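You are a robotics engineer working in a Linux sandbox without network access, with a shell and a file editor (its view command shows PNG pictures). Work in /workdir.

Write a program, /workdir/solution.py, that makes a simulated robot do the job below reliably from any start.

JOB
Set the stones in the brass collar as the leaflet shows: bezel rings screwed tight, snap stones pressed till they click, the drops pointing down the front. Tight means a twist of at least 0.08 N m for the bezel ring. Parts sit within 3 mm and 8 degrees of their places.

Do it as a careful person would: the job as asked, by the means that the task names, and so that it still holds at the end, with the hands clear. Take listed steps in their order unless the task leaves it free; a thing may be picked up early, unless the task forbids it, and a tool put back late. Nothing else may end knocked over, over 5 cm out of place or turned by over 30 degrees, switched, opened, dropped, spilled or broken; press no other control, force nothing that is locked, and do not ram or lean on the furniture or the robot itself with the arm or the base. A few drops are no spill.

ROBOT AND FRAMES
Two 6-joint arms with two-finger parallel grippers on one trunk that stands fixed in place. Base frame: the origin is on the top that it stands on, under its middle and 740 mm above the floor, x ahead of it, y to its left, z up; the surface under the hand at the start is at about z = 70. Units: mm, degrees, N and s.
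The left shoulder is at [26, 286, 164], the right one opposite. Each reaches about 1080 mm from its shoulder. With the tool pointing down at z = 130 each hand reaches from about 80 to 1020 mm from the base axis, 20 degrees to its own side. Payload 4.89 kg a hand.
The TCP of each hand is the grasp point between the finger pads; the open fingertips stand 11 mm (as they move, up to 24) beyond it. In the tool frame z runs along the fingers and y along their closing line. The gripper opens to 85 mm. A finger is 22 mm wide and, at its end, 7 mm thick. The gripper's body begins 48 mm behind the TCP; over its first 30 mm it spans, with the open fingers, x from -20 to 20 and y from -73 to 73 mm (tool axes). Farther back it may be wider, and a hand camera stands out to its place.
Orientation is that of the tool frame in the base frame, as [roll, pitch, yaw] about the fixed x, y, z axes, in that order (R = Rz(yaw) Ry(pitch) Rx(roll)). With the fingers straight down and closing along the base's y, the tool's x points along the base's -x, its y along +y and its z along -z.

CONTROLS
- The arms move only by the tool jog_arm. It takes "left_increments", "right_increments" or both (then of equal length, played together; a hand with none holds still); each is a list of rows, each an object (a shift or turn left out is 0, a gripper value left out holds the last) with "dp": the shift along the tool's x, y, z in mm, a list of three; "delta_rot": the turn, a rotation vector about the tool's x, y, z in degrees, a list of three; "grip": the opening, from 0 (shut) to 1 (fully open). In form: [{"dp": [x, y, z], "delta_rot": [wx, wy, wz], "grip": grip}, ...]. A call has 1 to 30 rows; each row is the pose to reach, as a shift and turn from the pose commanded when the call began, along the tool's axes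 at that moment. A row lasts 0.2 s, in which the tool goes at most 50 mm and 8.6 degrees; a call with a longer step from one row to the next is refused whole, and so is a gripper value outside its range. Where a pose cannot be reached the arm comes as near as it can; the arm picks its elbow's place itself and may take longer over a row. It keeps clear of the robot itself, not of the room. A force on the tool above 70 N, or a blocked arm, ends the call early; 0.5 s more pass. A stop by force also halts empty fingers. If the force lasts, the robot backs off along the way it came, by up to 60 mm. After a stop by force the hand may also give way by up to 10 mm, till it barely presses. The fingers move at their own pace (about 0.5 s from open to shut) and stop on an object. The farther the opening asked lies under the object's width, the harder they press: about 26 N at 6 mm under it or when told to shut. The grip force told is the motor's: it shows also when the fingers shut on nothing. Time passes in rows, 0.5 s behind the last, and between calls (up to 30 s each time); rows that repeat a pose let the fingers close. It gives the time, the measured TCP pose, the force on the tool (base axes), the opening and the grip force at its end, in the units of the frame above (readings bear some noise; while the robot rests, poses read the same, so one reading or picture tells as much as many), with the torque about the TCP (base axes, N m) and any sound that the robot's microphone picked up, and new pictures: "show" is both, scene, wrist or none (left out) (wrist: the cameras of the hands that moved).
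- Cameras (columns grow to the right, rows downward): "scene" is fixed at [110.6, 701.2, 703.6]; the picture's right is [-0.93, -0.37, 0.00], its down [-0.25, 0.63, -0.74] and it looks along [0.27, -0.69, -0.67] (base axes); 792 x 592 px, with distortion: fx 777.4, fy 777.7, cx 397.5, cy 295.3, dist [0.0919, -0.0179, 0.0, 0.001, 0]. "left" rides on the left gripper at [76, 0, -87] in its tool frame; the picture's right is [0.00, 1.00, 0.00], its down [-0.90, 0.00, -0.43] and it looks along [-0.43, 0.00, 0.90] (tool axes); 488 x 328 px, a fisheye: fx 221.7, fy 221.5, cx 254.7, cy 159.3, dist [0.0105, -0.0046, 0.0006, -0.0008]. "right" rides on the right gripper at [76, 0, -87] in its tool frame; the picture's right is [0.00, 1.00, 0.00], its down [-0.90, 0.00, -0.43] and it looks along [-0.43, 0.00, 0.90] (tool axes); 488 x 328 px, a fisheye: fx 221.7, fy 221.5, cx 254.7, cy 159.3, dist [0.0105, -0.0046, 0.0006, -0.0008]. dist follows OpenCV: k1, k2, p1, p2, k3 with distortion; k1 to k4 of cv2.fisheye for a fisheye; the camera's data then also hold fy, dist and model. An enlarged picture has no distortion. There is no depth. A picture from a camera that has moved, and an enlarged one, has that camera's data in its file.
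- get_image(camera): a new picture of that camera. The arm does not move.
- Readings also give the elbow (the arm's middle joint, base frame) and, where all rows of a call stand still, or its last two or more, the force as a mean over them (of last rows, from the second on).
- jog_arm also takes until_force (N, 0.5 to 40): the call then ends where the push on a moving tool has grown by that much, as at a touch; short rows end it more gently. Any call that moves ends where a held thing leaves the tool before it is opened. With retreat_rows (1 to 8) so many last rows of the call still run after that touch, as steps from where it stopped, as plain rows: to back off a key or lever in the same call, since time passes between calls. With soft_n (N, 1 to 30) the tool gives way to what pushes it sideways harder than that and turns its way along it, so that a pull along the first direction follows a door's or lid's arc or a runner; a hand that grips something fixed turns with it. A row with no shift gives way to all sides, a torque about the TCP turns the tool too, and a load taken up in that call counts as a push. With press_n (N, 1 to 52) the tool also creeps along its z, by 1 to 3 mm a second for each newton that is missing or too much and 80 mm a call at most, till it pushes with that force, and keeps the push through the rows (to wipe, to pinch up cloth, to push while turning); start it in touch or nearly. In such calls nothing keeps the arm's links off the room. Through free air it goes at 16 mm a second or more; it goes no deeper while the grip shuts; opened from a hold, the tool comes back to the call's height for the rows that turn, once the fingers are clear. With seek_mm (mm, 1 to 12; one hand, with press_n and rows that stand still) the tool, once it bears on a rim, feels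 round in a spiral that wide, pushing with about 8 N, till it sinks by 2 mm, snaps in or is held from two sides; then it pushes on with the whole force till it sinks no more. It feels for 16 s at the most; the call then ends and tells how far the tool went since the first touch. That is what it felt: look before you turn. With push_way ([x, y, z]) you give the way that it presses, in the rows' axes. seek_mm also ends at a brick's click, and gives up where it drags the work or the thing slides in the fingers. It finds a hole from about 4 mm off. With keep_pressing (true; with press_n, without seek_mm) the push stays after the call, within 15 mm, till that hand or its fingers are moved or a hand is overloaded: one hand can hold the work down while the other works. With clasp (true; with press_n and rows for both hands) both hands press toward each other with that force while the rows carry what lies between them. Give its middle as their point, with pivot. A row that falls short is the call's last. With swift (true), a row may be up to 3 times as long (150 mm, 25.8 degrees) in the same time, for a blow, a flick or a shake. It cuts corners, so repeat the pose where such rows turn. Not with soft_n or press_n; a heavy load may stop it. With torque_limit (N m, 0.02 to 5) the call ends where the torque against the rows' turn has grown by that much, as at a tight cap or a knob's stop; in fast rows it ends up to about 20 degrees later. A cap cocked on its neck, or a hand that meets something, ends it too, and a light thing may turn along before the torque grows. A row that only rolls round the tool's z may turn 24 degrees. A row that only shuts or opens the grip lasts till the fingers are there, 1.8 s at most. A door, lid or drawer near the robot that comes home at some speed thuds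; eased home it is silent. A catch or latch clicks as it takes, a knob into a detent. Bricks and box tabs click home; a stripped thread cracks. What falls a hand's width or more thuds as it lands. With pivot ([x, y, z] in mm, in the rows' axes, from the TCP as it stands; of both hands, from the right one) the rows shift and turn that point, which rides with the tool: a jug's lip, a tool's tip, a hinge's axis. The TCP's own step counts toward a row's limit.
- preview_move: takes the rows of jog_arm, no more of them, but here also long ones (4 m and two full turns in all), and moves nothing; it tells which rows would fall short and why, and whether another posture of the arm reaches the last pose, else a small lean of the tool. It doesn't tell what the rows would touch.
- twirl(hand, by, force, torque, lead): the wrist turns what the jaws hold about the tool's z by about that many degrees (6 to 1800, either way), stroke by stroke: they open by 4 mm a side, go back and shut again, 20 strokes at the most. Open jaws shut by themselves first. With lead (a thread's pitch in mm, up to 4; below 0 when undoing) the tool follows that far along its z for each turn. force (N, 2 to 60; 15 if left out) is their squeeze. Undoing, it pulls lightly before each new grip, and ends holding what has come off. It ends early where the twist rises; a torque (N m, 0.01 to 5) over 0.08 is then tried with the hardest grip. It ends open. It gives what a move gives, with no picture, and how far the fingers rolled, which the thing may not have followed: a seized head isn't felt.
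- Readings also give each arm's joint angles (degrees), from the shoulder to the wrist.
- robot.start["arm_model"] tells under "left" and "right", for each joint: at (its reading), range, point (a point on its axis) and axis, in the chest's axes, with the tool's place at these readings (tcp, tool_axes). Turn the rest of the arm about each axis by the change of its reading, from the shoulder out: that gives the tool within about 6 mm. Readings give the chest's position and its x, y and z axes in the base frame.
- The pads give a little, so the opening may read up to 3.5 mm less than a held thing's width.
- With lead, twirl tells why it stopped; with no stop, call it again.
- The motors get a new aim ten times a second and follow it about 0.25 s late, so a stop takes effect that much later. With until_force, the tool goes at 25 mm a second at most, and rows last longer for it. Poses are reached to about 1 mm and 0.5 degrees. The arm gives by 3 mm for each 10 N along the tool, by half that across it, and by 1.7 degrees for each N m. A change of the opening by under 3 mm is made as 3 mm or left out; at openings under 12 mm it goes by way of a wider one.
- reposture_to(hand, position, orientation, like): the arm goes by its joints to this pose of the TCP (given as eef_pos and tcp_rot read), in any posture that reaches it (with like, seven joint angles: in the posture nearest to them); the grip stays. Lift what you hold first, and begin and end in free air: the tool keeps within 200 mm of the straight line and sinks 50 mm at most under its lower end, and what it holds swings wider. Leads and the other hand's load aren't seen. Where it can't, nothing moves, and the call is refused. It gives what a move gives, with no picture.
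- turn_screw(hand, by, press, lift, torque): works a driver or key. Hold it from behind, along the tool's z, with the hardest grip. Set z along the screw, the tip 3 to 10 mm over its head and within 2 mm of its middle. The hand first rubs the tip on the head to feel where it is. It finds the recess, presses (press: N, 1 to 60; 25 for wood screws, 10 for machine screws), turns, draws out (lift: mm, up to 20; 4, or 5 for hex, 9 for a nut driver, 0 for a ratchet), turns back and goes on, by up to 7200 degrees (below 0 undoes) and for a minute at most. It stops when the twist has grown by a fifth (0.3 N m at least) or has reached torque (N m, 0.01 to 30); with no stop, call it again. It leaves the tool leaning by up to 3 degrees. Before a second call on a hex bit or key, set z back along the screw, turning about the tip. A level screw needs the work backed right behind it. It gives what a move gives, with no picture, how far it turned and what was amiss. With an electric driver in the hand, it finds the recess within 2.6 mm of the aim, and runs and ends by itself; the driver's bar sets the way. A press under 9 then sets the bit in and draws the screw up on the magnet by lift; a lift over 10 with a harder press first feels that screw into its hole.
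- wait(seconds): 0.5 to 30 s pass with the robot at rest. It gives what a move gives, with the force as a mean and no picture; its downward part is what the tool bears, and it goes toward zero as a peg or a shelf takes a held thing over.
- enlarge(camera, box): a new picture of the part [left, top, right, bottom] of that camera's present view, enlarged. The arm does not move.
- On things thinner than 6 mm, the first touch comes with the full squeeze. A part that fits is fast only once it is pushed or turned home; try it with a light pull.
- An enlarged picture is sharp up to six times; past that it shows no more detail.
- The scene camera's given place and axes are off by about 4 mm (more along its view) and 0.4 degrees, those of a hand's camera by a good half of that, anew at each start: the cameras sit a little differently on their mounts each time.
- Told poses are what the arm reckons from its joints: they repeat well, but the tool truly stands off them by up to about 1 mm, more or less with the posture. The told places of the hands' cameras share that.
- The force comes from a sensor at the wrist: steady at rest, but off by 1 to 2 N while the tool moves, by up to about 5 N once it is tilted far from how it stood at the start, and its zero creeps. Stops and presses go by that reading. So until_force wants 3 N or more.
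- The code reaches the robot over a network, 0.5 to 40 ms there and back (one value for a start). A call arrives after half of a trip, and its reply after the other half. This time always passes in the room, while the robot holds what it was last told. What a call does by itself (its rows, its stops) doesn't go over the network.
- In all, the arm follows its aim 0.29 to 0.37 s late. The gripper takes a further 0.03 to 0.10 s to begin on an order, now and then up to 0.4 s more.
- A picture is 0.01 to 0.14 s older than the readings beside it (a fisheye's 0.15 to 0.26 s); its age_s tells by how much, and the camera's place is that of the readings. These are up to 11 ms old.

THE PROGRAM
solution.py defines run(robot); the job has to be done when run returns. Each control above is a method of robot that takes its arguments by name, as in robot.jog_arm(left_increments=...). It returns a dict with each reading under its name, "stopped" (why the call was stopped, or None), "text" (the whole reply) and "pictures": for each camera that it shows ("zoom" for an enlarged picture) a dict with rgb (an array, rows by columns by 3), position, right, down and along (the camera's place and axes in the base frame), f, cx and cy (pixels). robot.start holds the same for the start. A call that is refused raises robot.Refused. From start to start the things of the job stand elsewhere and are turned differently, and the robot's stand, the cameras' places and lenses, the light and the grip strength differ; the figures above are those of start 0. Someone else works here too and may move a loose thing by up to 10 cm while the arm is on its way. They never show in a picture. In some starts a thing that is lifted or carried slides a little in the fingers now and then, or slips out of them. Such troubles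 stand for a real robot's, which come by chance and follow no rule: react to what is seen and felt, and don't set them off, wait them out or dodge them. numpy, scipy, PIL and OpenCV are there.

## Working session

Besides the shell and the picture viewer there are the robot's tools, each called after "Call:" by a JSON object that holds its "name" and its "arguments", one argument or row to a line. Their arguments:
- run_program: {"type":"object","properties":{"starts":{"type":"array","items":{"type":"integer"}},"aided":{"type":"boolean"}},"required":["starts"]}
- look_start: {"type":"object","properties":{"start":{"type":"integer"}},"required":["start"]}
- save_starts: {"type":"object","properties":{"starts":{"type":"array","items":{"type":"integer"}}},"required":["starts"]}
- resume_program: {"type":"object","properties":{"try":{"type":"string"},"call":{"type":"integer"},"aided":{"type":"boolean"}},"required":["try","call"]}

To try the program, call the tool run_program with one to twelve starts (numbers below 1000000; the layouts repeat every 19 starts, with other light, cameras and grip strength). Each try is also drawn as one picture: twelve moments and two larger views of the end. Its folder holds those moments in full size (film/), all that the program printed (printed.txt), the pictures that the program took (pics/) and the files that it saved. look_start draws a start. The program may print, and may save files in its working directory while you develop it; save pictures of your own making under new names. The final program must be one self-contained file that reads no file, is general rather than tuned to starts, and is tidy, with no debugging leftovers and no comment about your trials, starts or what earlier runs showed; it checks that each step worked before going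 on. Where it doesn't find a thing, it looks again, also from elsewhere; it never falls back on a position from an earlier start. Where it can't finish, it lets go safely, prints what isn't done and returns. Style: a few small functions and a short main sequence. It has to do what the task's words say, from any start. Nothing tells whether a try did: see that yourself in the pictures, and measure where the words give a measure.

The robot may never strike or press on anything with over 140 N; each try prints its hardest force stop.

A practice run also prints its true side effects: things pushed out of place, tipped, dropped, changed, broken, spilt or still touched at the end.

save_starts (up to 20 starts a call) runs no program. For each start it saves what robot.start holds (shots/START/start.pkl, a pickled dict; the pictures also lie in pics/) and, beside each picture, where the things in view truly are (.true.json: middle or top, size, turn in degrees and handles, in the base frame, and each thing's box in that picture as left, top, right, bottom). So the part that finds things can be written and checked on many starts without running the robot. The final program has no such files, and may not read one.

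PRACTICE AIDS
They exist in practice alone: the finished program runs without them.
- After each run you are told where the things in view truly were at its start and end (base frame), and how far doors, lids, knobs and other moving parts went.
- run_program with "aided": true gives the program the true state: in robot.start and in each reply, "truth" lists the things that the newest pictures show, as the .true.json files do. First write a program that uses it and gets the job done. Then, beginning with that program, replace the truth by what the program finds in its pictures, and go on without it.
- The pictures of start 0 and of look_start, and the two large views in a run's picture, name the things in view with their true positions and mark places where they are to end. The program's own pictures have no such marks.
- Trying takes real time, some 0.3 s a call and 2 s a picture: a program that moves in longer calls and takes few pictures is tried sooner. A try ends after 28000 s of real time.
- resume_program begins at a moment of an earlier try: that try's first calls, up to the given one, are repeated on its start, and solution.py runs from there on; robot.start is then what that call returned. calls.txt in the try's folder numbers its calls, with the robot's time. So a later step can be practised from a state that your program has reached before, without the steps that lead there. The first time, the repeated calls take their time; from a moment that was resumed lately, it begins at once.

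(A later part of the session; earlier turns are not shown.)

Call:
{"name": "run_program", "arguments": {
  "starts": [171,173,174,175,176,177],
  "aided": true
}}

```text
start 171: the program ran to its end; ended at 3768 s after 2831 calls; force stops 0; side effects: none; picture: runs/033_start171/film.png
truly, at the start (base frame, mm): turquoise stone middle [271.0, 191.0, 12.0], turned -109.0 degrees; lapis stone middle [356.0, 268.0, 12.0], turned -109.0 degrees; turquoise stone middle [287.0, 239.0, 12.0], turned -109.0 degrees; bezel ring middle [410.0, 254.0, 11.0], turned -109.0 degrees; bezel ring middle [392.0, 202.0, 11.0], turned -109.0 degrees; bezel ring middle [374.0, 150.0, 11.0], turned -109.0 degrees; pink drop snap stone middle [205.0, -303.0, 10.0], turned -77.0 degrees; pink drop snap stone middle [216.0, -352.0, 10.0], turned -77.0 degrees; red snap stone middle [231.0, -400.0, 10.0], turned -77.0 degrees; red snap stone middle [291.0, -283.0, 10.0], turned -77.0 degrees; pearl snap stone middle [302.0, -332.0, 10.0], turned -77.0 degrees; pearl snap stone middle [313.0, -381.0, 10.0], turned -77.0 degrees; leaflet middle [638.0, -45.0, 203.0], turned -89.0 degrees; stone tray middle [339.0, 220.0, 5.0], turned -109.0 degrees; amethyst stone middle [323.0, 173.0, 12.0], turned -109.0 degrees; jade stone middle [304.0, 286.0, 12.0], turned -109.0 degrees
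truly, at the end (base frame, mm): turquoise stone middle [269.0, -107.0, 32.0], turned -110.0 degrees; lapis stone middle [250.0, -50.0, 32.0], turned 179.0 degrees; turquoise stone middle [356.0, -52.0, 49.0], turned -35.0 degrees; bezel ring middle [251.0, -50.0, 31.0], turned -107.0 degrees; bezel ring middle [358.0, -48.0, 35.0], turned 11.0 degrees; bezel ring middle [374.0, 150.0, 11.0], turned -109.0 degrees; pink drop snap stone middle [205.0, -303.0, 10.0], turned -77.0 degrees; pink drop snap stone middle [216.0, -352.0, 10.0], turned -77.0 degrees; red snap stone middle [231.0, -400.0, 10.0], turned -77.0 degrees; red snap stone middle [291.0, -283.0, 10.0], turned -77.0 degrees; pearl snap stone middle [302.0, -332.0, 10.0], turned -77.0 degrees; pearl snap stone middle [313.0, -381.0, 10.0], turned -77.0 degrees
132 middle lapis stone: DROPPED at [258.86 -20.03  75.46] tilt 0
195 middle lapis stone: the fingers did not close on it
266 middle lapis stone: it lay badly and has been set down anew
596 left bezel ring: DROPPED at [301.95  59.93  73.  ] tilt 0
706 left bezel ring: it does not go into its seat
799 left turquoise stone: it lay badly and has been set down anew
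1061 left turquoise stone: none is to be seen within reach
1307 left turquoise stone: none is to be seen within reach
1574 left turquoise stone: none is to be seen within reach
1810 left turquoise stone: none is to be seen within reach
2075 left turquoise stone: none is to be seen within reach
2318 left turquoise stone: none is to be seen within reach
2583 left turquoise stone: none is to be seen within reach
2806 left turquoise stone: none is to be seen within reach
3058 left turquoise stone: none is to be seen within reach
3281 left turquoise stone: none is to be seen within reach
3532 left turquoise stone: none is to be seen within reach
3761 left turquoise stone: none is to be seen within reach
3764 Stopped: giving up on the left turquoise stone
3768 Not done: left turquoise stone
3768 Not done: left bezel ring
3768 Not done: right bezel ring
3768 Not done: left pink drop
3768 Not done: right pink drop
3768 Not done: left red stone
3768 Not done: right red stone
3768 Not done: left pearl
3768 Not done: right pearl
sim 3768 s, real 3301 s, 614 pictures

start 173: the program ran to its end; ended at 2221 s after 1501 calls; force stops 0; side effects: none; picture: runs/033_start173/film.png
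truly, at the start (base frame, mm): turquoise stone middle [233.0, 170.0, 12.0], turned -63.0 degrees; lapis stone middle [237.0, 284.0, 12.0], turned -63.0 degrees; turquoise stone middle [211.0, 215.0, 12.0], turned -63.0 degrees; bezel ring middle [285.0, 314.0, 11.0], turned -63.0 degrees; bezel ring middle [310.0, 265.0, 11.0], turned -63.0 degrees; bezel ring middle [335.0, 216.0, 11.0], turned -63.0 degrees; pink drop snap stone middle [198.0, -251.0, 10.0], turned -86.0 degrees; pink drop snap stone middle [201.0, -301.0, 10.0], turned -86.0 degrees; red snap stone middle [208.0, -350.0, 10.0], turned -86.0 degrees; red snap stone middle [286.0, -245.0, 10.0], turned -86.0 degrees; pearl snap stone middle [289.0, -295.0, 10.0], turned -86.0 degrees; pearl snap stone middle [293.0, -345.0, 10.0], turned -86.0 degrees; leaflet middle [633.0, -122.0, 203.0], turned -90.0 degrees; amethyst stone middle [282.0, 195.0, 12.0], turned -63.0 degrees; leaflet middle [873.0, -50.0, 203.0], turned 90.0 degrees; stone tray middle [260.0, 240.0, 5.0], turned -63.0 degrees
truly, at the end (base frame, mm): turquoise stone middle [266.0, -105.0, 32.0], turned -69.0 degrees; lapis stone middle [250.0, -48.0, 32.0], turned -54.0 degrees; turquoise stone middle [271.0, 8.0, 32.0], turned -70.0 degrees; bezel ring middle [271.0, 8.0, 31.0], turned -76.0 degrees; bezel ring middle [250.0, -48.0, 31.0], turned -66.0 degrees; bezel ring middle [266.0, -105.0, 31.0], turned 102.0 degrees; pink drop snap stone middle [228.0, -13.0, 30.0], turned -90.0 degrees; pink drop snap stone middle [180.0, -350.0, 11.0], turned 58.0 degrees; red snap stone middle [208.0, -350.0, 10.0], turned -86.0 degrees; red snap stone middle [286.0, -245.0, 10.0], turned -86.0 degrees; pearl snap stone middle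 [289.0, -295.0, 10.0], turned -86.0 degrees; pearl snap stone middle [293.0, -345.0, 10.0], turned -86.0 degrees
139 middle lapis stone: DROPPED at [238.08 253.23  80.27] tilt 30
186 middle lapis stone: stopped in row 12 (left hand): the force on the to
229 middle lapis stone: stopped in row 12 (left hand): the force on the to
636 right bezel ring: the fingers did not close on it
676 right bezel ring: DROPPED at [261.85  11.22  83.51] tilt 0
791 right bezel ring: it lay badly and has been set down anew
869 right bezel ring: it lay badly and has been set down anew
1090 left pink drop: DROPPED at [ 205.91 -289.17   82.42] tilt 30
1177 left pink drop: it does not lie on its seat
1371 right pink drop: none is to be seen within reach
1436 right pink drop: none is to be seen within reach
1500 right pink drop: none is to be seen within reach
1563 right pink drop: none is to be seen within reach
1625 right pink drop: none is to be seen within reach
1687 right pink drop: none is to be seen within reach
1750 right pink drop: none is to be seen within reach
1815 right pink drop: none is to be seen within reach
1878 right pink drop: none is to be seen within reach
1946 right pink drop: none is to be seen within reach
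2013 right pink drop: none is to be seen within reach
2082 right pink drop: none is to be seen within reach
2146 right pink drop: none is to be seen within reach
2212 right pink drop: none is to be seen within reach
2215 Stopped: giving up on the right pink drop
2220 Not done: right pink drop
2220 Not done: left red stone
2220 Not done: right red stone
2220 Not done: left pearl
2220 Not done: right pearl
sim 2220 s, real 1981 s, 315 pictures

start 174: the program ran to its end; ended at 1977 s after 1352 calls; force stops 0; side effects: none; picture: runs/033_start174/film.png
truly, at the start (base frame, mm): turquoise stone middle [326.0, 163.0, 12.0], turned -86.0 degrees; lapis stone middle [373.0, 267.0, 12.0], turned -86.0 degrees; turquoise stone middle [322.0, 213.0, 12.0], turned -86.0 degrees; bezel ring middle [429.0, 276.0, 11.0], turned -86.0 degrees; bezel ring middle [433.0, 221.0, 11.0], turned -86.0 degrees; bezel ring middle [437.0, 166.0, 11.0], turned -86.0 degrees; pink drop snap stone middle [201.0, -290.0, 10.0], turned -95.0 degrees; pink drop snap stone middle [196.0, -340.0, 10.0], turned -95.0 degrees; red snap stone middle [196.0, -390.0, 10.0], turned -95.0 degrees; red snap stone middle [289.0, -298.0, 10.0], turned -95.0 degrees; pearl snap stone middle [285.0, -347.0, 10.0], turned -95.0 degrees; pearl snap stone middle [280.0, -397.0, 10.0], turned -95.0 degrees; leaflet middle [634.0, -22.0, 203.0], turned -90.0 degrees; amethyst stone middle [381.0, 167.0, 12.0], turned -86.0 degrees; stone tray middle [377.0, 217.0, 5.0], turned -86.0 degrees; jade stone middle [318.0, 263.0, 12.0], turned -86.0 degrees
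truly, at the end (base frame, mm): turquoise stone middle [266.0, -105.0, 32.0], turned -88.0 degrees; lapis stone middle [250.0, -47.0, 32.0], turned -59.0 degrees; turquoise stone middle [271.0, 8.0, 32.0], turned -81.0 degrees; bezel ring middle [249.0, -47.0, 31.0], turned -86.0 degrees; bezel ring middle [270.0, 8.0, 31.0], turned -88.0 degrees; bezel ring middle [265.0, -105.0, 31.0], turned -141.0 degrees; pink drop snap stone middle [227.0, -12.0, 30.0], turned -92.0 degrees; pink drop snap stone middle [224.0, -81.0, 30.0], turned -94.0 degrees; red snap stone middle [299.0, -125.0, 30.0], turned -52.0 degrees; red snap stone middle [305.0, 26.0, 30.0], turned -98.0 degrees; pearl snap stone middle [334.0, 26.0, 30.0], turned 173.0 degrees; pearl snap stone middle [327.0, -127.0, 30.0], turned 172.0 degrees
139 middle lapis stone: DROPPED at [251.29 -44.65  79.36] tilt 70
252 middle lapis stone: it lay badly and has been set down anew
337 middle lapis stone: it lay badly and has been set down anew
421 middle lapis stone: it lay badly and has been set down anew
875 right bezel ring: DROPPED at [320.2  -19.    74.56] tilt 0
1738 right red stone: DROPPED at [ 218.2  -332.17   83.72] tilt 0
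sim 1977 s, real 1918 s, 221 pictures

start 175: the program ran to its end; ended at 4002 s after 2606 calls; force stops 0; side effects: none; picture: runs/033_start175/film.png
truly, at the start (base frame, mm): turquoise stone middle [169.0, 189.0, 12.0], turned -83.0 degrees; lapis stone middle [212.0, 294.0, 12.0], turned -83.0 degrees; turquoise stone middle [164.0, 238.0, 12.0], turned -83.0 degrees; bezel ring middle [267.0, 306.0, 11.0], turned -83.0 degrees; bezel ring middle [274.0, 251.0, 11.0], turned -83.0 degrees; bezel ring middle [280.0, 197.0, 11.0], turned -83.0 degrees; pink drop snap stone middle [297.0, -275.0, 10.0], turned -110.0 degrees; pink drop snap stone middle [280.0, -322.0, 10.0], turned -110.0 degrees; red snap stone middle [267.0, -371.0, 10.0], turned -110.0 degrees; red snap stone middle [381.0, -305.0, 10.0], turned -110.0 degrees; pearl snap stone middle [364.0, -352.0, 10.0], turned -110.0 degrees; pearl snap stone middle [347.0, -400.0, 10.0], turned -110.0 degrees; leaflet middle [640.0, -51.0, 203.0], turned -90.0 degrees; setting tray middle [322.0, -337.0, 5.0], turned -110.0 degrees; amethyst stone middle [224.0, 195.0, 12.0], turned -83.0 degrees; brass collar middle [310.0, -50.0, 25.0], turned -90.0 degrees
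truly, at the end (base frame, mm): turquoise stone middle [264.0, -104.0, 32.0], turned -118.0 degrees; lapis stone middle [249.0, -47.0, 32.0], turned -85.0 degrees; turquoise stone middle [270.0, 9.0, 32.0], turned -92.0 degrees; bezel ring middle [264.0, -104.0, 31.0], turned -86.0 degrees; bezel ring middle [249.0, -46.0, 31.0], turned 1.0 degrees; bezel ring middle [270.0, 9.0, 31.0], turned -86.0 degrees; pink drop snap stone middle [227.0, -11.0, 30.0], turned -94.0 degrees; pink drop snap stone middle [223.0, -80.0, 30.0], turned -89.0 degrees; red snap stone middle [270.0, -375.0, 10.0], turned -109.0 degrees; red snap stone middle [383.0, -309.0, 10.0], turned -109.0 degrees; pearl snap stone middle [366.0, -356.0, 10.0], turned -109.0 degrees; pearl snap stone middle [350.0, -403.0, 10.0], turned -109.0 degrees; setting tray middle [325.0, -342.0, 5.0], turned -109.0 degrees; brass collar middle [309.0, -50.0, 25.0], turned -93.0 degrees; leaflet middle [640.0, -51.0, 203.0], turned -90.0 degrees
259 right turquoise stone: DROPPED at [231.9   -0.71  83.12] tilt 70
325 right turquoise stone: it lay badly and has been set down anew
404 right turquoise stone: it lay badly and has been set down anew
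532 middle bezel ring: DROPPED at [257.06  47.8   76.3 ] tilt 70
623 middle bezel ring: it lay badly and has been set down anew
697 middle bezel ring: it lay badly and has been set down anew
2838 left pink drop: DROPPED at [ 295.63 -257.12   83.36] tilt 0
2894 left pink drop: stopped in row 13 (right hand): the force on the tool 
2950 left pink drop: stopped in row 13 (right hand): the force on the tool 
3009 left pink drop: stopped in row 13 (right hand): the force on the tool 
3066 left pink drop: stopped in row 13 (right hand): the force on the tool 
3343 left pink drop: stopped in row 13 (right hand): the force on the tool 
3612 left pink drop: stopped in row 13 (right hand): the force on the tool 
3796 left pink drop: it lay badly and has been set down anew
4002 Traceback (most recent call last):
  File "solution.py", line 943, in 
sim 4002 s, real 3108 s, 251 pictures

start 176: the program ran to its end; ended at 2325 s after 1487 calls; force stops 0; side effects: none; picture: runs/033_start176/film.png
truly, at the start (base frame, mm): turquoise stone middle [312.0, 258.0, 12.0], turned -71.0 degrees; lapis stone middle [331.0, 371.0, 12.0], turned -71.0 degrees; turquoise stone middle [295.0, 305.0, 12.0], turned -71.0 degrees; bezel ring middle [382.0, 394.0, 11.0], turned -71.0 degrees; bezel ring middle [400.0, 342.0, 11.0], turned -71.0 degrees; bezel ring middle [418.0, 290.0, 11.0], turned -71.0 degrees; pink drop snap stone middle [173.0, -159.0, 10.0], turned -102.0 degrees; pink drop snap stone middle [163.0, -208.0, 10.0], turned -102.0 degrees; red snap stone middle [156.0, -257.0, 10.0], turned -102.0 degrees; red snap stone middle [260.0, -177.0, 10.0], turned -102.0 degrees; pearl snap stone middle [249.0, -226.0, 10.0], turned -102.0 degrees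; pearl snap stone middle [239.0, -275.0, 10.0], turned -102.0 degrees; leaflet middle [635.0, 48.0, 203.0], turned -91.0 degrees; amethyst stone middle [364.0, 276.0, 12.0], turned -71.0 degrees; stone tray middle [347.0, 323.0, 5.0], turned -71.0 degrees; jade stone middle [279.0, 353.0, 12.0], turned -71.0 degrees
truly, at the end (base frame, mm): turquoise stone middle [271.0, 110.0, 32.0], turned -74.0 degrees; lapis stone middle [249.0, 55.0, 32.0], turned -77.0 degrees; turquoise stone middle [263.0, -3.0, 32.0], turned -75.0 degrees; bezel ring middle [263.0, -3.0, 31.0], turned 130.0 degrees; bezel ring middle [249.0, 55.0, 31.0], turned -83.0 degrees; bezel ring middle [272.0, 110.0, 31.0], turned -81.0 degrees; pink drop snap stone middle [217.0, -13.0, 27.0], turned -13.0 degrees; pink drop snap stone middle [228.0, 91.0, 30.0], turned -96.0 degrees; red snap stone middle [156.0, -257.0, 10.0], turned -102.0 degrees; red snap stone middle [260.0, -177.0, 10.0], turned -102.0 degrees; pearl snap stone middle [249.0, -226.0, 10.0], turned -102.0 degrees; pearl snap stone middle [239.0, -275.0, 10.0], turned -102.0 degrees
264 right turquoise stone: DROPPED at [290.05 253.16  79.93] tilt 70
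322 right turquoise stone: it lay badly and has been set down anew
660 right bezel ring: DROPPED at [276.93  44.47  80.87] tilt 70
986 right bezel ring: it lay badly and has been set down anew
1053 right bezel ring: it lay badly and has been set down anew
1124 right bezel ring: it lay badly and has been set down anew
1404 right pink drop: DROPPED at [211.88 -30.15  81.51] tilt 70
1509 right pink drop: none is to be seen within reach
1577 right pink drop: none is to be seen within reach
1644 right pink drop: none is to be seen within reach
1713 right pink drop: none is to be seen within reach
1780 right pink drop: none is to be seen within reach
1845 right pink drop: none is to be seen within reach
1911 right pink drop: none is to be seen within reach
1976 right pink drop: none is to be seen within reach
2045 right pink drop: none is to be seen within reach
2113 right pink drop: none is to be seen within reach
2183 right pink drop: none is to be seen within reach
2250 right pink drop: none is to be seen within reach
2318 right pink drop: none is to be seen within reach
2321 Stopped: giving up on the right pink drop
2325 Not done: right pink drop
2325 Not done: left red stone
2325 Not done: right red stone
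2325 Not done: left pearl
2325 Not done: right pearl
sim 2325 s, real 2109 s, 306 pictures

start 177: the program ran to its end; ended at 4010 s after 2638 calls; force stops 0; side effects: bag charm leaflet was pushed out of place; picture: runs/033_start177/film.png
truly, at the start (base frame, mm): turquoise stone middle [229.0, 311.0, 12.0], turned -114.0 degrees; lapis stone middle [320.0, 379.0, 12.0], turned -114.0 degrees; turquoise stone middle [249.0, 356.0, 12.0], turned -114.0 degrees; bezel ring middle [373.0, 361.0, 11.0], turned -114.0 degrees; bezel ring middle [350.0, 311.0, 11.0], turned -114.0 degrees; bezel ring middle [328.0, 261.0, 11.0], turned -114.0 degrees; pink drop snap stone middle [171.0, -152.0, 10.0], turned -105.0 degrees; pink drop snap stone middle [158.0, -201.0, 10.0], turned -105.0 degrees; red snap stone middle [149.0, -250.0, 10.0], turned -105.0 degrees; red snap stone middle [257.0, -175.0, 10.0], turned -105.0 degrees; pearl snap stone middle [244.0, -223.0, 10.0], turned -105.0 degrees; pearl snap stone middle [231.0, -272.0, 10.0], turned -105.0 degrees; leaflet middle [642.0, 50.0, 203.0], turned -90.0 degrees; leaflet middle [873.0, 50.0, 203.0], turned 90.0 degrees; stone tray middle [299.0, 334.0, 5.0], turned -114.0 degrees; jade stone middle [269.0, 402.0, 12.0], turned -114.0 degrees
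truly, at the end (base frame, mm): turquoise stone middle [269.0, 108.0, 32.0], turned 64.0 degrees; lapis stone middle [249.0, 52.0, 32.0], turned -115.0 degrees; turquoise stone middle [265.0, -5.0, 32.0], turned -117.0 degrees; bezel ring middle [276.0, 92.0, 39.0], turned -99.0 degrees; bezel ring middle [270.0, 108.0, 31.0], turned -116.0 degrees; bezel ring middle [249.0, 52.0, 31.0], turned -116.0 degrees; pink drop snap stone middle [171.0, -152.0, 10.0], turned -105.0 degrees; pink drop snap stone middle [158.0, -201.0, 10.0], turned -105.0 degrees; red snap stone middle [149.0, -250.0, 10.0], turned -105.0 degrees; red snap stone middle [257.0, -175.0, 10.0], turned -105.0 degrees; pearl snap stone middle [244.0, -223.0, 10.0], turned -105.0 degrees; pearl snap stone middle [231.0, -272.0, 10.0], turned -105.0 degrees; setting tray middle [201.0, -212.0, 5.0], turned -105.0 degrees; brass collar middle [309.0, 49.0, 25.0], turned -93.0 degrees
194 left turquoise stone: DROPPED at [231.21 299.1   82.71] tilt 70
268 left turquoise stone: it lay badly and has been set down anew
688 right bezel ring: DROPPED at [296.85 103.89  83.5 ] tilt 50
1088 right bezel ring: none is to be seen within reach
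1406 right bezel ring: none is to be seen within reach
1752 right bezel ring: none is to be seen within reach
2065 right bezel ring: none is to be seen within reach
2426 right bezel ring: none is to be seen within reach
2795 right bezel ring: none is to be seen within reach
3132 right bezel ring: none is to be seen within reach
3468 right bezel ring: none is to be seen within reach
3849 right bezel ring: none is to be seen within reach
4010 Traceback (most recent call last):
  File "solution.py", line 943, in 
sim 4010 s, real 4123 s, 586 pictures
```

```bash
cd /workdir/runs; F='s/the commanded.*//; s/array//g; s/np.float64//g; s/np.int64//g'; echo 177; awk '$1>690 && $1<1090' 033_start177/trace.txt | grep -E "peaks|changes| lie |TRUTH|off [0-9][0-9]|stopped" | sed "$F" | cut -c1-175 | head -44; echo 175;  awk '$1>697 && $1<2840' 033_start175/trace.txt | grep -E "set_part DONE| lie |choose_grip \(|^ *[0-9.]* measure" | sed "$F" | cut -c1-140 | head -30
```

```text
177
 695.1    peaks #92 bezel ring [([250.0, 54.0], 1.38, 1.0), ([272.0, 114.0], 0.85, 0.96), ([282.0, 94.0], 0.88, 0.88)]
 695.1    changes #92 #28 [[500.0, -89.0], [500.0, 99.0], [281.0, 112.0], [260.0, 64.0]]
 707.6 lie ('bezel ring', [93, 94, 95, 96], 'votes 0.36', ([276. ,  78. ,  44.5]), ([-0.92,  0.23, -0.32]), 'tilt 109')
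 707.6    TRUTH [282.  94.   4.] [('turquoise stone', [269.0, 108.0, 32.0], 0), ('bezel ring', [276.0, 92.0, 39.0], 36), ('bezel ring', [270.0, 108.0, 31.0], 0)]
 734.8 lie ('bezel ring', [97, 98, 99, 100], 'votes 0.41', ([274.5,  50. ,  22.5]), ([-0.97,  0.01, -0.22]), 'tilt 103')
 734.8    TRUTH [260.  64.   4.] [('lapis stone', [249.0, 52.0, 32.0], 0), ('bezel ring', [249.0, 52.0, 31.0], 0)]
 752.8    peaks #101 bezel ring [([272.0, 100.0], 0.8, 1.0)]
 752.8    changes #101 #27 [[321.0, 382.0], [229.0, 314.0], [250.0, 359.0], [380.0, 364.0], [357.0, 311.0], [333.0, 259.0], [500.0, 379.0], [280.0, 80.0], [500.0, 191.0]]
 765.8 lie ('bezel ring', [102, 103, 104, 105], 'votes 0.37', ([276.5,  76. ,  44.5]), ([-0.93,  0.15, -0.33]), 'tilt 109')
 765.8    TRUTH [280.  80.   4.] [('bezel ring', [276.0, 92.0, 39.0], 36)]
 793.9 lie ('bezel ring', [106, 107, 108, 109], 'votes 0.39', ([329., 242.,  14.]), ([-0.39, -0.92, -0.01]), 'tilt 91')
 793.9    TRUTH [333. 259.   4.] []
 821.2 lie ('bezel ring', [110, 111, 112, 113], 'votes 0.35', ([366. , 286. ,  35.5]), ([-0.9 ,  0.43,  0.08]), 'tilt 86')
 821.2    TRUTH [357. 311.   4.] []
 848.8 lie ('bezel ring', [114, 115, 116], 'votes 0.39', ([203.5, 304. ,  14.5]), ([ 0.87, -0.48, -0.09]), 'tilt 95')
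 848.8    TRUTH [229. 314.   4.] []
 871.7 lie ('bezel ring', [117, 118, 119], 'votes 0.35', ([237. , 372.5,  14.5]), ([ 0.86, -0.39, -0.32]), 'tilt 109')
 871.7    TRUTH [250. 359.   4.] []
 896.8 lie ('bezel ring', [120, 121, 122, 123], 'votes 0.41', ([400. , 345.5,  19. ]), ([-0.85,  0.42, -0.33]), 'tilt 109')
 896.8    TRUTH [380. 364.   4.] []
 926.0 lie ('bezel ring', [124, 125, 126, 127], 'votes 0.30', ([344.5, 404. ,  22. ]), ([-0.41, -0.89, -0.2 ]), 'tilt 102')
 926.0    TRUTH [321. 382.   4.] []
 953.5    peaks #128 bezel ring []
 953.5    changes #128 #13 [[500.0, -356.0], [490.0, -216.0], [500.0, -383.0], [500.0, -188.0]]
 963.6    peaks #129 bezel ring [([254.0, 48.0], 1.04, 1.0), ([276.0, 106.0], 0.8, 0.96), ([286.0, 84.0], 0.58, 0.96)]
 976.1 lie ('bezel ring', [130, 131, 132, 133], 'votes 0.38', ([277. ,  76.5,  43.5]), ([-0.93,  0.21, -0.3 ]), 'tilt 108')
 976.1    TRUTH [286.  84.   4.] [('bezel ring', [276.0, 92.0, 39.0], 36)]
 996.7    peaks #134 bezel ring [([246.0, 48.0], 1.16, 1.0), ([268.0, 106.0], 0.8, 0.92)]
1007.4    peaks #135 bezel ring [([254.0, 62.0], 1.2, 0.83), ([174.0, -154.0], 0.58, 0.96), ([256.0, -176.0], 0.55, 1.0)]
1020.1 lie ('bezel ring', [136, 137, 138, 139], 'votes 0.37', ([ 253., -168.,   13.]), ([-0.56,  0.25, -0.79]), 'tilt 142')
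1020.1    TRUTH [ 256. -176.    4.] [('red snap stone', [257.0, -175.0, 10.0], 0)]
1047.8 lie ('bezel ring', [140, 141, 142], 'votes 0.42', ([ 168.5, -145.5,   14. ]), ([-0.76, -0.59, -0.28]), 'tilt 106')
1047.8    TRUTH [ 174. -154.    4.] [('pink drop snap stone', [171.0, -152.0, 10.0], 0)]
1066.1    peaks #143 bezel ring []
1077.0    peaks #144 bezel ring []
1087.7    peaks #145 bezel ring []
175
 738.0 lie ('bezel ring', [94, 95, 96, 97], 'votes 1.14', ([355.5, -60.5,  34.5]), ([0., 0., 1.]), 'tilt 0')
 738.0 choose_grip ('right', ((0), (0)))
 760.6 measure [355.6  -60.46  28.  ]
 860.8 set_part DONE middle bezel ring
 888.9 lie ('bezel ring', [107, 108, 109, 110], 'votes 0.91', ([280. , 196.5,  11. ]), ([0., 0., 1.]), 'tilt 0')
 888.9 choose_grip ('left', ((0), (0)))
 916.1 measure [279.76 196.58   4.  ]
1010.5 set_part DONE left bezel ring
1031.9 lie ('bezel ring', [120, 121, 122, 123], 'votes 0.38', ([274.5,  33.5,  14. ]), ([-0.33,  0.94, -0.11]), 'tilt 96')
1071.6 lie ('bezel ring', [124, 125, 126, 127], 'votes 0.32', ([280. , -14.5,  34.5]), ([-0.68,  0.41, -0.61]), 'tilt 128')
1108.3 lie ('bezel ring', [128, 129, 130, 131], 'votes 0.35', ([291.5, 217.5,  34. ]), ([0.74, 0.04, 0.67]), 'tilt 48')
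1137.7 lie ('bezel ring', [132, 133, 134], 'votes 0.56', ([148. , 175.5,  14. ]), ([-0.99, -0.12, -0.05]), 'tilt 93')
1537.9 lie ('bezel ring', [136, 137, 138, 139], 'votes 0.35', ([300., 196.,  15.]), ([-0.93, -0.1 , -0.36]), 'tilt 111')
1565.2 lie ('bezel ring', [140, 141, 142], 'votes 0.54', ([150.5, 177.5,  14.5]), ([-0.99, -0.12, -0.08]), 'tilt 94')
1979.7 lie ('bezel ring', [143, 144, 145, 146], 'votes 0.35', ([291. , 268.5,  14.5]), ([-0.92, -0.1 , -0.39]), 'tilt 113')
1999.6 lie ('bezel ring', [147, 148], 'votes 0.56', ([146. , 216.5,  15.5]), ([0.99, 0.12, 0.06]), 'tilt 86')
2639.2 lie ('bezel ring', [149, 150, 151], 'votes 0.29', ([196., 316.,  14.]), ([ 0.11, -0.99, -0.12]), 'tilt 97')
2662.8 lie ('bezel ring', [152, 153, 154], 'votes 0.88', ([268.5, 307. ,  11. ]), ([-0.02, -0.02,  1.  ]), 'tilt 2')
2685.6 choose_grip ('right', ((0), (0)))
2693.1 measure [268.45 306.91   4.  ]
2802.7 set_part DONE right bezel ring
2807.9 choose_grip ('right', ((-37.0), (-20)))
2816.0 measure [ 301.37 -276.78    4.  ]
```

```bash
cd /workdir && wc -l dev/main.py && cat dev/main.py | sed -n 1,420p
```

```text
869 dev/main.py
"""Sets the stones, bezel rings and snap stones in the brass collar, in the leaflet's order.

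Lengths are in mm and angles in degrees. A pose is (x, y, z, yaw, tilt, roll), with the angles that
are left out 0. At yaw 0 the fingers close along y with the hand camera on the robot's side of them;
at tilt 0 they point down, and a tilt about their closing line raises the camera.
"""
import re
from collections import Counter
from dataclasses import dataclass
from itertools import product
from operator import itemgetter

import cv2
import numpy as np
from scipy.optimize import least_squares
from scipy.spatial.transform import Rotation
from scipy.stats import gmean

UP = np.array([0.0, 0.0, 1.0])
CAMERA_AT = np.array([76.0, 0.0, -87.0])
CAMERA_AXES = Rotation.from_matrix(np.array([[0, 1, 0], [-0.9028, 0, -0.4301], [-0.4301, 0, 0.9028]]).T)
FULL_GAP = 85.0
FINGER = 24.0                    # fingertips beyond the TCP when nearly shut
CARRY = 76.0                     # TCP height at which a held part clears everything on the collar
HOVER, SURVEY = 115.0, 330.0     # TCP heights for a closer look and for a wide one
OVER_LEAFLET = 420.0
DEPTH = 140.0                    # how far behind the collar the hand can look round and keep clear of the leaflet
TABLE, TRAY, BOARD, PLATE, SEAT, FORM = LEVELS = (0.0, 4.0, 22.0, 24.0, 25.4, 28.0)    # on which a part may stand
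STUD_TOP = 28.0
PITCH = 0.85
MIDDLE = 7.0                     # of a part, over its foot
PLAY = 9.0                       # by which the fingers open wider than a part
HOME_JOINTS = [0, -35, 0, 116, 81, 90, 0]
STATIONS = ((300, 280), (300, -280), (300, 0), (380, 400), (380, -400), (380, 140), (380, -140), (230, 140), (230, -140))
PICK_YAWS = (0, -45, 45, -90, -135, 90, -160, -20, 20, -110, -185, -150, -210, -70, 70)
SIDE_LOOKS = ((25, 70), (25, -70), (-30, 80), (-30, -80))
ROUND_LOOKS = ((30, 0), (60, 150), (-60, 0), (60, -150))
NUDGES = ((0, 0), (1.2, 0), (-1.2, 0), (0, 1.2), (0, -1.2))
UPRIGHT = 12.0                   # a part that leans less counts as standing
TRIES = 14


class Trouble(Exception):
    """A step did not work."""


# ---------------------------------------------------------------- shapes of the things

def turn(yaw):
    return Rotation.from_euler("z", yaw, degrees=True)


def down(yaw, tilt=0, roll=0):
    return Rotation.from_euler("ZYX", [yaw, 180 + tilt, -roll], degrees=True)


def wrap(angle):
    return (angle + 180) % 360 - 180


def lathe(*profile, step=5):
    a = np.radians(np.arange(0, 360, step))
    return np.vstack([np.c_[r * np.cos(a), r * np.sin(a), np.full(a.size, h)] for r, h in profile])


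def dome(radius, foot, top):
    return [(radius * np.cos(a), foot + (top - foot) * np.sin(a)) for a in np.radians(np.arange(0, 91, 15))]


def gem(rim, radius):
    stone = dome(radius, 8, 12.5)
    return ([lathe((rim, 8), *stone), lathe(*stone)], [lathe((rim, 0), (rim, 8), *stone), lathe((rim, 0), (rim, 8))],
            [lathe((rim, 0)), lathe((3.3, 0))], lathe(*stone[3:5], step=30))


def cabochon():
    top = dome(11.2, 8.5, 15)
    return [lathe((11.2, 0), *top)], [lathe((10.4, 0), (11.2, 0.8), *top)], [lathe((11.2, 0.8))], lathe(*top[3:5], step=30)


def bezel():
    return ([lathe((9.6, 14)), lathe((15.1, 14))], [lathe((15.1, 0), (16.3, 1.2), (16.3, 9), (15.1, 14))],
            [lathe((13.9, 0)), lathe((16, 0.5))], lathe((10.8, 14), step=15))


@dataclass(frozen=True, eq=False)
class Kind:
    name: str
    bodies: list         # convex solids whose outlines show from above, from the middle of the foot
    flank: list          # those that show from the side
    underside: list      # those that show from below
    skin: np.ndarray     # points at which the colour is read
    hue: tuple           # middle and spread
    saturation: tuple    # least and most
    width: float
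    grip: float          # height of the TCP over the foot, with the fingertips low on the part's wall
    rest: float          # height of the foot when the part lies on its seat


@dataclass(frozen=True, eq=False)
class Seat:
    name: str
    kind: Kind
    place: tuple         # on the collar, whose front is -x
    yaws: tuple          # of the hand, with which the fingers clear the neighbours


LAPIS = Kind("lapis stone", *cabochon(), (228, 22), (0.25, 1), 22.5, 27.1, 24.0)
TURQUOISE = Kind("turquoise stone", *cabochon(), (180, 25), (0.22, 1), 22.5, 27.1, 24.0)
RING = Kind("bezel ring", *bezel(), (0, 180), (0, 0.28), 32.6, 28.8, 25.6)
DROP = Kind("pink drop", *gem(8.5, 7.55), (335, 25), (0.12, 0.62), 16.8, 25.9, 25.3)
RED = Kind("red stone", *gem(8.5, 7.55), (3, 14), (0.55, 1), 16.8, 25.9, 25.3)
PEARL = Kind("pearl", *gem(7.0, 6.1), (0, 180), (0, 0.28), 13.9, 25.9, 25.3)
DROP_FLANKS = np.vstack([np.linspace((-13.2, 0.8 * s, 8), (-6.9, 4.4 * s, 8), 12) for s in (1, -1)])
STUD = [lathe((1.63, 0)), lathe((2.8, -1.2))]
NECK, OPENING = (34.6, 0), 63.5  # middle and radius of the collar's opening, which the neck form fills
COLLAR = [lathe((OPENING, 0)), (lathe((1, 0))[12:61] * [92.5, 96.5, 0]) + [-45.6, 0, 0]]
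ASIDE = (45, 0)                  # a free place on the neck form

CUPS = (("middle", (-61.24, 0)), ("left", (-42.9, 56.45)), ("right", (-42.9, -56.45)))
SIDES = (("left", 1), ("right", -1))
STONE_SEATS = [Seat(name, kind, place, (0,)) for (name, place), kind in zip(CUPS, (LAPIS, TURQUOISE, TURQUOISE))]
RING_SEATS = [Seat(name, RING, place, (0,)) for name, place in CUPS]
STUD_SEATS = (
    [Seat(side, DROP, (-81.27, 34.42 * s), tuple(k - a * s for k in (0, 180) for a in (20, 25, 15))) for side, s in SIDES]
    + [Seat(side, RED, (-8.68, 75.39 * s), (0,)) for side, s in SIDES]
    + [Seat(side, PEARL, (19.96, 76.63 * s), (-90, 90)) for side, s in SIDES])
SEATS = STONE_SEATS + RING_SEATS + STUD_SEATS
STONE_UNDER = dict(zip(RING_SEATS, STONE_SEATS))


def on_collar(collar, place, z=STUD_TOP):
    """A place on the collar (x, y, yaw) in the base frame."""
    return turn(collar[2]).apply([*place, 0]) + [*collar[:2], z]


# ---------------------------------------------------------------- seeing

def grid(reach, step, solid=False):
    g = np.arange(-round(reach / step), round(reach / step) + 1) * step
    return np.stack(np.meshgrid(g, g, g if solid else [0.0], indexing="ij"), axis=-1).squeeze()


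def directions(count):
    """Unit vectors spread evenly over all ways."""
    z, a = np.linspace(1, -1, count), np.radians(137.5) * np.arange(count)
    return np.c_[np.sqrt(1 - z * z) * np.cos(a), np.sqrt(1 - z * z) * np.sin(a), z]


def summits(score, points, least):
    """The points of a grid at which the score has a peak, the highest first."""
    span = round(30 / (points[1, 0, 0] - points[0, 0, 0])) | 1
    best = (score == cv2.dilate(score, np.ones((span, span)))) & (score > least)
    return points[best][np.argsort(-score[best])]


def leaning(points, middle, axis):
    """The points of a part that lies with its middle here and its top along the axis."""
    return Rotation.align_vectors(axis, UP)[0].apply(points - MIDDLE * UP) + middle


def clear_of(others, places, room=10):
    return np.all([np.linalg.norm((places - other)[..., :2], axis=-1) > room for other in others], axis=0)


class View:
    """An enlarged, undistorted picture with the place and axes of its camera."""

    def __init__(self, picture, position, axes):
        self.rgb = picture["rgb"].astype(np.float32)
        self.f, self.centre = picture["f"], np.array([picture["cx"], picture["cy"]])
        self.position, self.axes = position, axes.as_matrix()
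        self.slopes = {}

    def project(self, points):
        local = (points - self.position) @ self.axes
        return self.centre + self.f * local[..., :2] / local[..., 2:]

    def raised(self, point, z):
        """The point at this height on the same line of sight."""
        return point + (self.position - point) * (z - point[2]) / (self.position[2] - point[2])

    def sample(self, image, points):
        pixels = self.project(points).astype(np.float32)
        flat = pixels.reshape(-1, 2)
        values = cv2.remap(image, np.resize(flat, (len(flat) // 1000 + 1, 1000, 2)), None, cv2.INTER_LINEAR)
        return values.reshape(-1, image.shape[2])[:len(flat)].reshape(*pixels.shape[:-1], -1)

    def outline(self, body, count=40):
        """Points along the body's outline, and the outline's direction in the picture at each."""
        hull = body[cv2.convexHull(self.project(body).astype(np.float32), returnPoints=False)[:, 0]]
        length = np.r_[0, np.cumsum(np.linalg.norm(np.diff(self.project(np.vstack([hull, hull[0]])), axis=0), axis=1))]
        spots = np.arange(count) / count + np.array([[0], [0.01], [-0.01]])
        points, ahead, behind = np.stack([np.interp(spots, length[:-1] / length[-1], c, period=1) for c in hull.T], -1)
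        along = self.project(ahead) - self.project(behind)
        return points, (along / np.linalg.norm(along, axis=1, keepdims=True)).astype(np.float32)

    def votes(self, bodies, shifts, blur):
        """How well the bodies' outlines lie on edges of the picture, for each shift."""
        sigma = max(0.9, round(blur * self.f / np.linalg.norm(bodies[0].mean(0) - self.position), 1))
        if sigma not in self.slopes:
            image = cv2.GaussianBlur(np.sqrt(self.rgb), (0, 0), sigma)
            self.slopes[sigma] = [cv2.Sobel(image, -1, *way) * (sigma / 8) for way in ((1, 0), (0, 1))]
        total = 0
        for body in bodies:
            points, along = self.outline(body)
            du, dv = (self.sample(slope, points + shifts[..., None, :]) for slope in self.slopes[sigma])
            a, b = along[:, :1], along[:, 1:]
            edge = np.linalg.norm(du * b - dv * a, axis=-1) - np.linalg.norm(du * a + dv * b, axis=-1)
            total = total + 1 / (np.sqrt(np.maximum(edge, 0)).mean(-1) + 1e-6)
        return len(bodies) / total

    def fit(self, bodies, guess, reach):
        """The place near the guess, at its height, where the outlines fit best, and their votes there."""
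        place, step = np.array(guess, float), max(reach / 25, 0.15)
        while True:
            shifts = grid(reach, step).reshape(-1, 3)
            votes = self.votes([body + place for body in bodies], shifts, 0.7 * step)
            place = place + shifts[votes.argmax()]
            if step < 0.05:
                return place, votes.max()
            reach, step = 1.5 * step, step / 4

    def matches(self, kind, points):
        """Whether each point has the kind's colour."""
        rgb = self.sample(self.rgb / 255, points)
        hue, saturation, value = np.moveaxis(cv2.cvtColor(rgb.reshape(-1, 1, 3), cv2.COLOR_RGB2HSV).reshape(rgb.shape), -1, 0)
        return ((np.abs(wrap(hue - kind.hue[0])) <= kind.hue[1]) & (value > 0.03)
                & (saturation >= kind.saturation[0]) & (saturation <= kind.saturation[1]))

    def colour(self, kind, places):
        """The share of a part's skin that has the kind's colour, for each place."""
        return self.matches(kind, kind.skin + places[..., None, :]).mean(-1)

    def part(self, kind, guess, reach):
        """Where a part of this kind stands near the guess, or None. A grey one needs a clearer outline."""
        place, votes = self.fit(kind.bodies, guess, reach)
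        return place if votes > (0.35 if kind.saturation[0] else 0.55) and self.colour(kind, place) > 0.5 else None

    def spin(self, bodies, place, yaws, blur):
        """The votes and the yaw with which the outlines fit best, turned about this place."""
        return max((self.votes([turn(yaw).apply(body) + place for body in bodies], np.zeros(3), blur), yaw) for yaw in yaws)

    def heading(self, place):
        """By how much the drop at this place is turned from pointing along -x: where its tip is pinker than its rim."""
        red, green, blue = np.split(self.rgb, 3, axis=-1)
        pink = (red + blue - 2 * green) / (red + green + blue + 30)
        yaws = np.arange(-180, 180, 0.5)
        turns = turn(yaws[:, None]).inv().as_matrix()
        outward = np.c_[np.full(24, -0.25), 0.43 * np.sign(DROP_FLANKS[:, 1]), np.zeros(24)]
        inside, rim = (self.sample(pink, (DROP_FLANKS + way) @ turns + place).mean((1, 2)) for way in (-outward, outward))
        return yaws[np.argmax(inside - rim)]

    def peaks(self, kind, centre):
        """Places in a wide picture where parts of this kind seem to stand, the likeliest first."""
        shifts = grid(230, 2)
        score = self.votes([body + centre for body in kind.bodies], shifts, 1.0) * self.colour(kind, centre + shifts)
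        return summits(score, centre + shifts, max(0.5, 0.5 * score.max()))

    def changes(self, kind, earlier, centre):
        """Places in a wide picture that have taken on the kind's colour since the earlier one, the clearest first."""
        points = centre + grid(200, 1)
        now, then = (view.sample(np.sqrt(view.rgb), points) for view in (self, earlier))
        change = np.linalg.norm(now - then, axis=-1) * self.matches(kind, points) * then.all(-1)
        change = cv2.GaussianBlur(cv2.medianBlur(change, 5), (0, 0), 6)
        return summits(change, points, 1.2)

    def aspect(self, kind, middle, axis):
        """The solids that show of a leaning part."""
        facing = axis @ (self.position - middle) / np.linalg.norm(self.position - middle)
        bodies = kind.bodies if facing > 0.35 else kind.flank if facing > -0.35 else kind.underside
        return [leaning(body, middle, axis) for body in bodies]


def lie(kind, views, guess, taken):
    """The score, middle and axis with which a part that may lie any way up, but in no taken place, fits all views."""
    def best(middle, axis, reach, step):
        shifts, axis = grid(reach, step, solid=True).reshape(-1, 3), axis / np.linalg.norm(axis)
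        skin = leaning(kind.skin, middle, axis) + shifts[:, None]
        colour = np.mean([view.matches(kind, skin) for view in views], axis=(0, 2))
        score = gmean([view.votes(view.aspect(kind, middle, axis), shifts, 0.6 * step) for view in views])
        score *= np.minimum(0.2 + 2.5 * colour, 1) * clear_of(taken, middle + shifts, 0.75 * kind.width)
        score *= leaning(kind.flank[0], middle, axis)[:, 2].min() + shifts[:, 2] > -2 - step
        return score.max(), middle + shifts[score.argmax()], axis

    def refined(fit):
        fit = best(*fit[1:], 1, 0.5)
        for spread in np.geomspace(0.3, 0.03, 7):
            fit = max(fit, *(best(fit[1], fit[2] + spread * way, 1, 0.5) for way in directions(6)), key=itemgetter(0))
        return fit

    fits = [best(*best(guess, axis, 18, 3)[1:], 3, 1) for axis in directions(50)]
    fits += [best(max(fits, key=itemgetter(0))[1], axis, 5, 1) for axis in directions(70)]
    return max(map(refined, sorted(fits, key=itemgetter(0))[-8:]), key=itemgetter(0))


# ---------------------------------------------------------------- moving

class Hand:
    """One arm: its measured pose, its commanded pose (aim) and its camera."""

    def __init__(self, robot, side, sign):
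        self.robot, self.side, self.sign = robot, side, sign
        self.lens = robot.start["pictures"][side]
        self.mount = np.zeros(6)
        self.parked = self.holding = self.clicked = False
        self.read(robot.start)

    def sense(self, reply):
        self.at = np.array(reply[self.side + "_eef_pos"], float)
        self.axes = Rotation.from_euler("xyz", reply[self.side + "_tcp_rot"], degrees=True)
        self.gap, self.stopped = reply[self.side + "_finger_gap"], reply["stopped"] or ""
        self.clicked |= bool(re.search(r"heard:.*(snap|click)", reply["text"]))

    def settle(self):
        self.sense(self.robot.wait(seconds=0.5))

    def read(self, reply, aim=None):
        """Takes in the reply to a move; the aim is the one given, or the measured pose if that was not reached."""
        there = lambda: aim is not None and not self.stopped and np.linalg.norm(aim[:3] - self.at) < 1.3
        self.sense(reply)
        if aim is not None and not self.stopped and not there():
            self.settle()
        if not there():
            joints = reply[self.side + "_joint angles"]
            wound = self.sign * (joints[6] - joints[0])
            yaw, tilt, roll = (self.axes * down(0).inv()).as_euler("ZYX", degrees=True)
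            aim = np.r_[self.at, wound + wrap(yaw - wound), tilt, roll]
        self.aim = aim
        return reply

    def wound(self, yaw):
        """The same yaw, within the wrist's range."""
        return wrap(yaw + 50 * self.sign) - 50 * self.sign

    def path(self, stops, step, sweep):
        poses = [self.aim]
        for stop in (np.pad(stop, (0, 6 - len(stop))) for stop in stops):
            change = stop - poses[-1]
            count = int(np.ceil(max(np.linalg.norm(change[:3]) / step, np.abs(change[3:]).sum() / sweep, 1)))
            poses += list(np.linspace(poses[-1], stop, count + 1)[1:])
        return poses[1:]

    def rows(self, poses, **more):
        back = down(*self.aim[3:]).inv()
        return {self.side + "_increments": [
            dict(dp=back.apply(pose[:3] - self.aim[:3]).tolist(),
                 delta_rot=(back * down(*pose[3:])).as_rotvec(degrees=True).tolist(), **more) for pose in poses]}

    def reaches(self, stops):
        return "fall short" not in self.robot.preview_move(**self.rows(self.path(stops, 150, 60)))["text"]

    def move(self, point, yaw=None, tilt=0, step=40.0, **options):
        """Goes straight to the pose, with no yaw given as it is turned now; tells whether nothing stopped it."""
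        if yaw is None:
            yaw, tilt = self.aim[3], 5 * round(self.aim[4] / 5)
        poses = self.path([np.r_[point, yaw, tilt]], step, 8)
        for leg in np.array_split(poses, -(-len(poses) // 20)):
            if self.read(self.robot.jog_arm(**self.rows([*leg, leg[-1]]), **options), leg[-1])["stopped"]:
                return False
        return True

    def go(self, point, *angles, **options):
        if not self.move(point, *angles, **options) or np.linalg.norm(point - self.at) > 3.5:
            raise Trouble(self.stopped or "the hand did not get where it was sent")

    def rise(self, z=CARRY):
        for _ in range(3):
            if self.at[2] < z - 2:
                self.move([*self.aim[:2], z], step=15)

    def touch(self, z):
        """Sinks slowly, to this height at the most; tells whether it met something."""
        return not self.move([*self.aim[:2], z], step=1.0, until_force=4)

    def grip(self, gap):
        self.read(self.robot.jog_arm(**self.rows([self.aim] * 3, grip=gap / FULL_GAP)), self.aim)

    def point(self, local):
        return self.at + self.axes.apply(local)

    def centre(self, local, target, along=(1, 1, 0)):
        """Brings a point that rides with the hand to the target, along these axes."""
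        for _ in range(4):
            miss = (target - self.point(local)) * along
            if np.linalg.norm(miss) < 0.4:
                return
            self.go(self.aim[:3] + 0.7 * miss)

    def home(self):
        """Brings the arm, by its joints if it can, into the posture from which it works."""
        try:
            self.read(self.robot.reposture_to(hand=self.side, position=[300, 280 * self.sign, SURVEY],
                                              orientation=[180, 0, 180], like=HOME_JOINTS))
        except self.robot.Refused:
            self.move((300, 280 * self.sign, SURVEY), 0)

    def park(self, parked):
        """Folds the arm out of the other's way, or brings it out again."""
        if parked != self.parked:
            if not self.parked:
                self.rise()
            self.move((300, 280 * self.sign, SURVEY), 0)
            if parked:
                self.move((130, 190 * self.sign, 590), 0)
            self.parked = parked

    def camera(self, at, axes, mount):
        return at + axes.apply(CAMERA_AT + mount[:3]), axes * Rotation.from_rotvec(mount[3:], degrees=True) * CAMERA_AXES

    def look(self, point, radius):
        """Lets the arm come to rest and takes an enlarged picture of what lies round the point."""
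        self.settle()
        position, axes = self.camera(self.at, self.axes, self.mount)
        ray = axes.inv().apply(point - position)
        aside = max(np.hypot(*ray[:2]), 1e-6)
        middle = np.array([self.lens["cx"], self.lens["cy"]]) + self.lens["f"] * np.arctan2(aside, ray[2]) * ray[:2] / aside
        half = np.clip(self.lens["f"] * np.arctan(radius / np.linalg.norm(ray)), 30, 150)
        middle = np.clip(middle, half, np.array(self.lens["rgb"].shape[1::-1]) - half)
        box = [int(edge) for edge in np.r_[middle - half, middle + half]]
```

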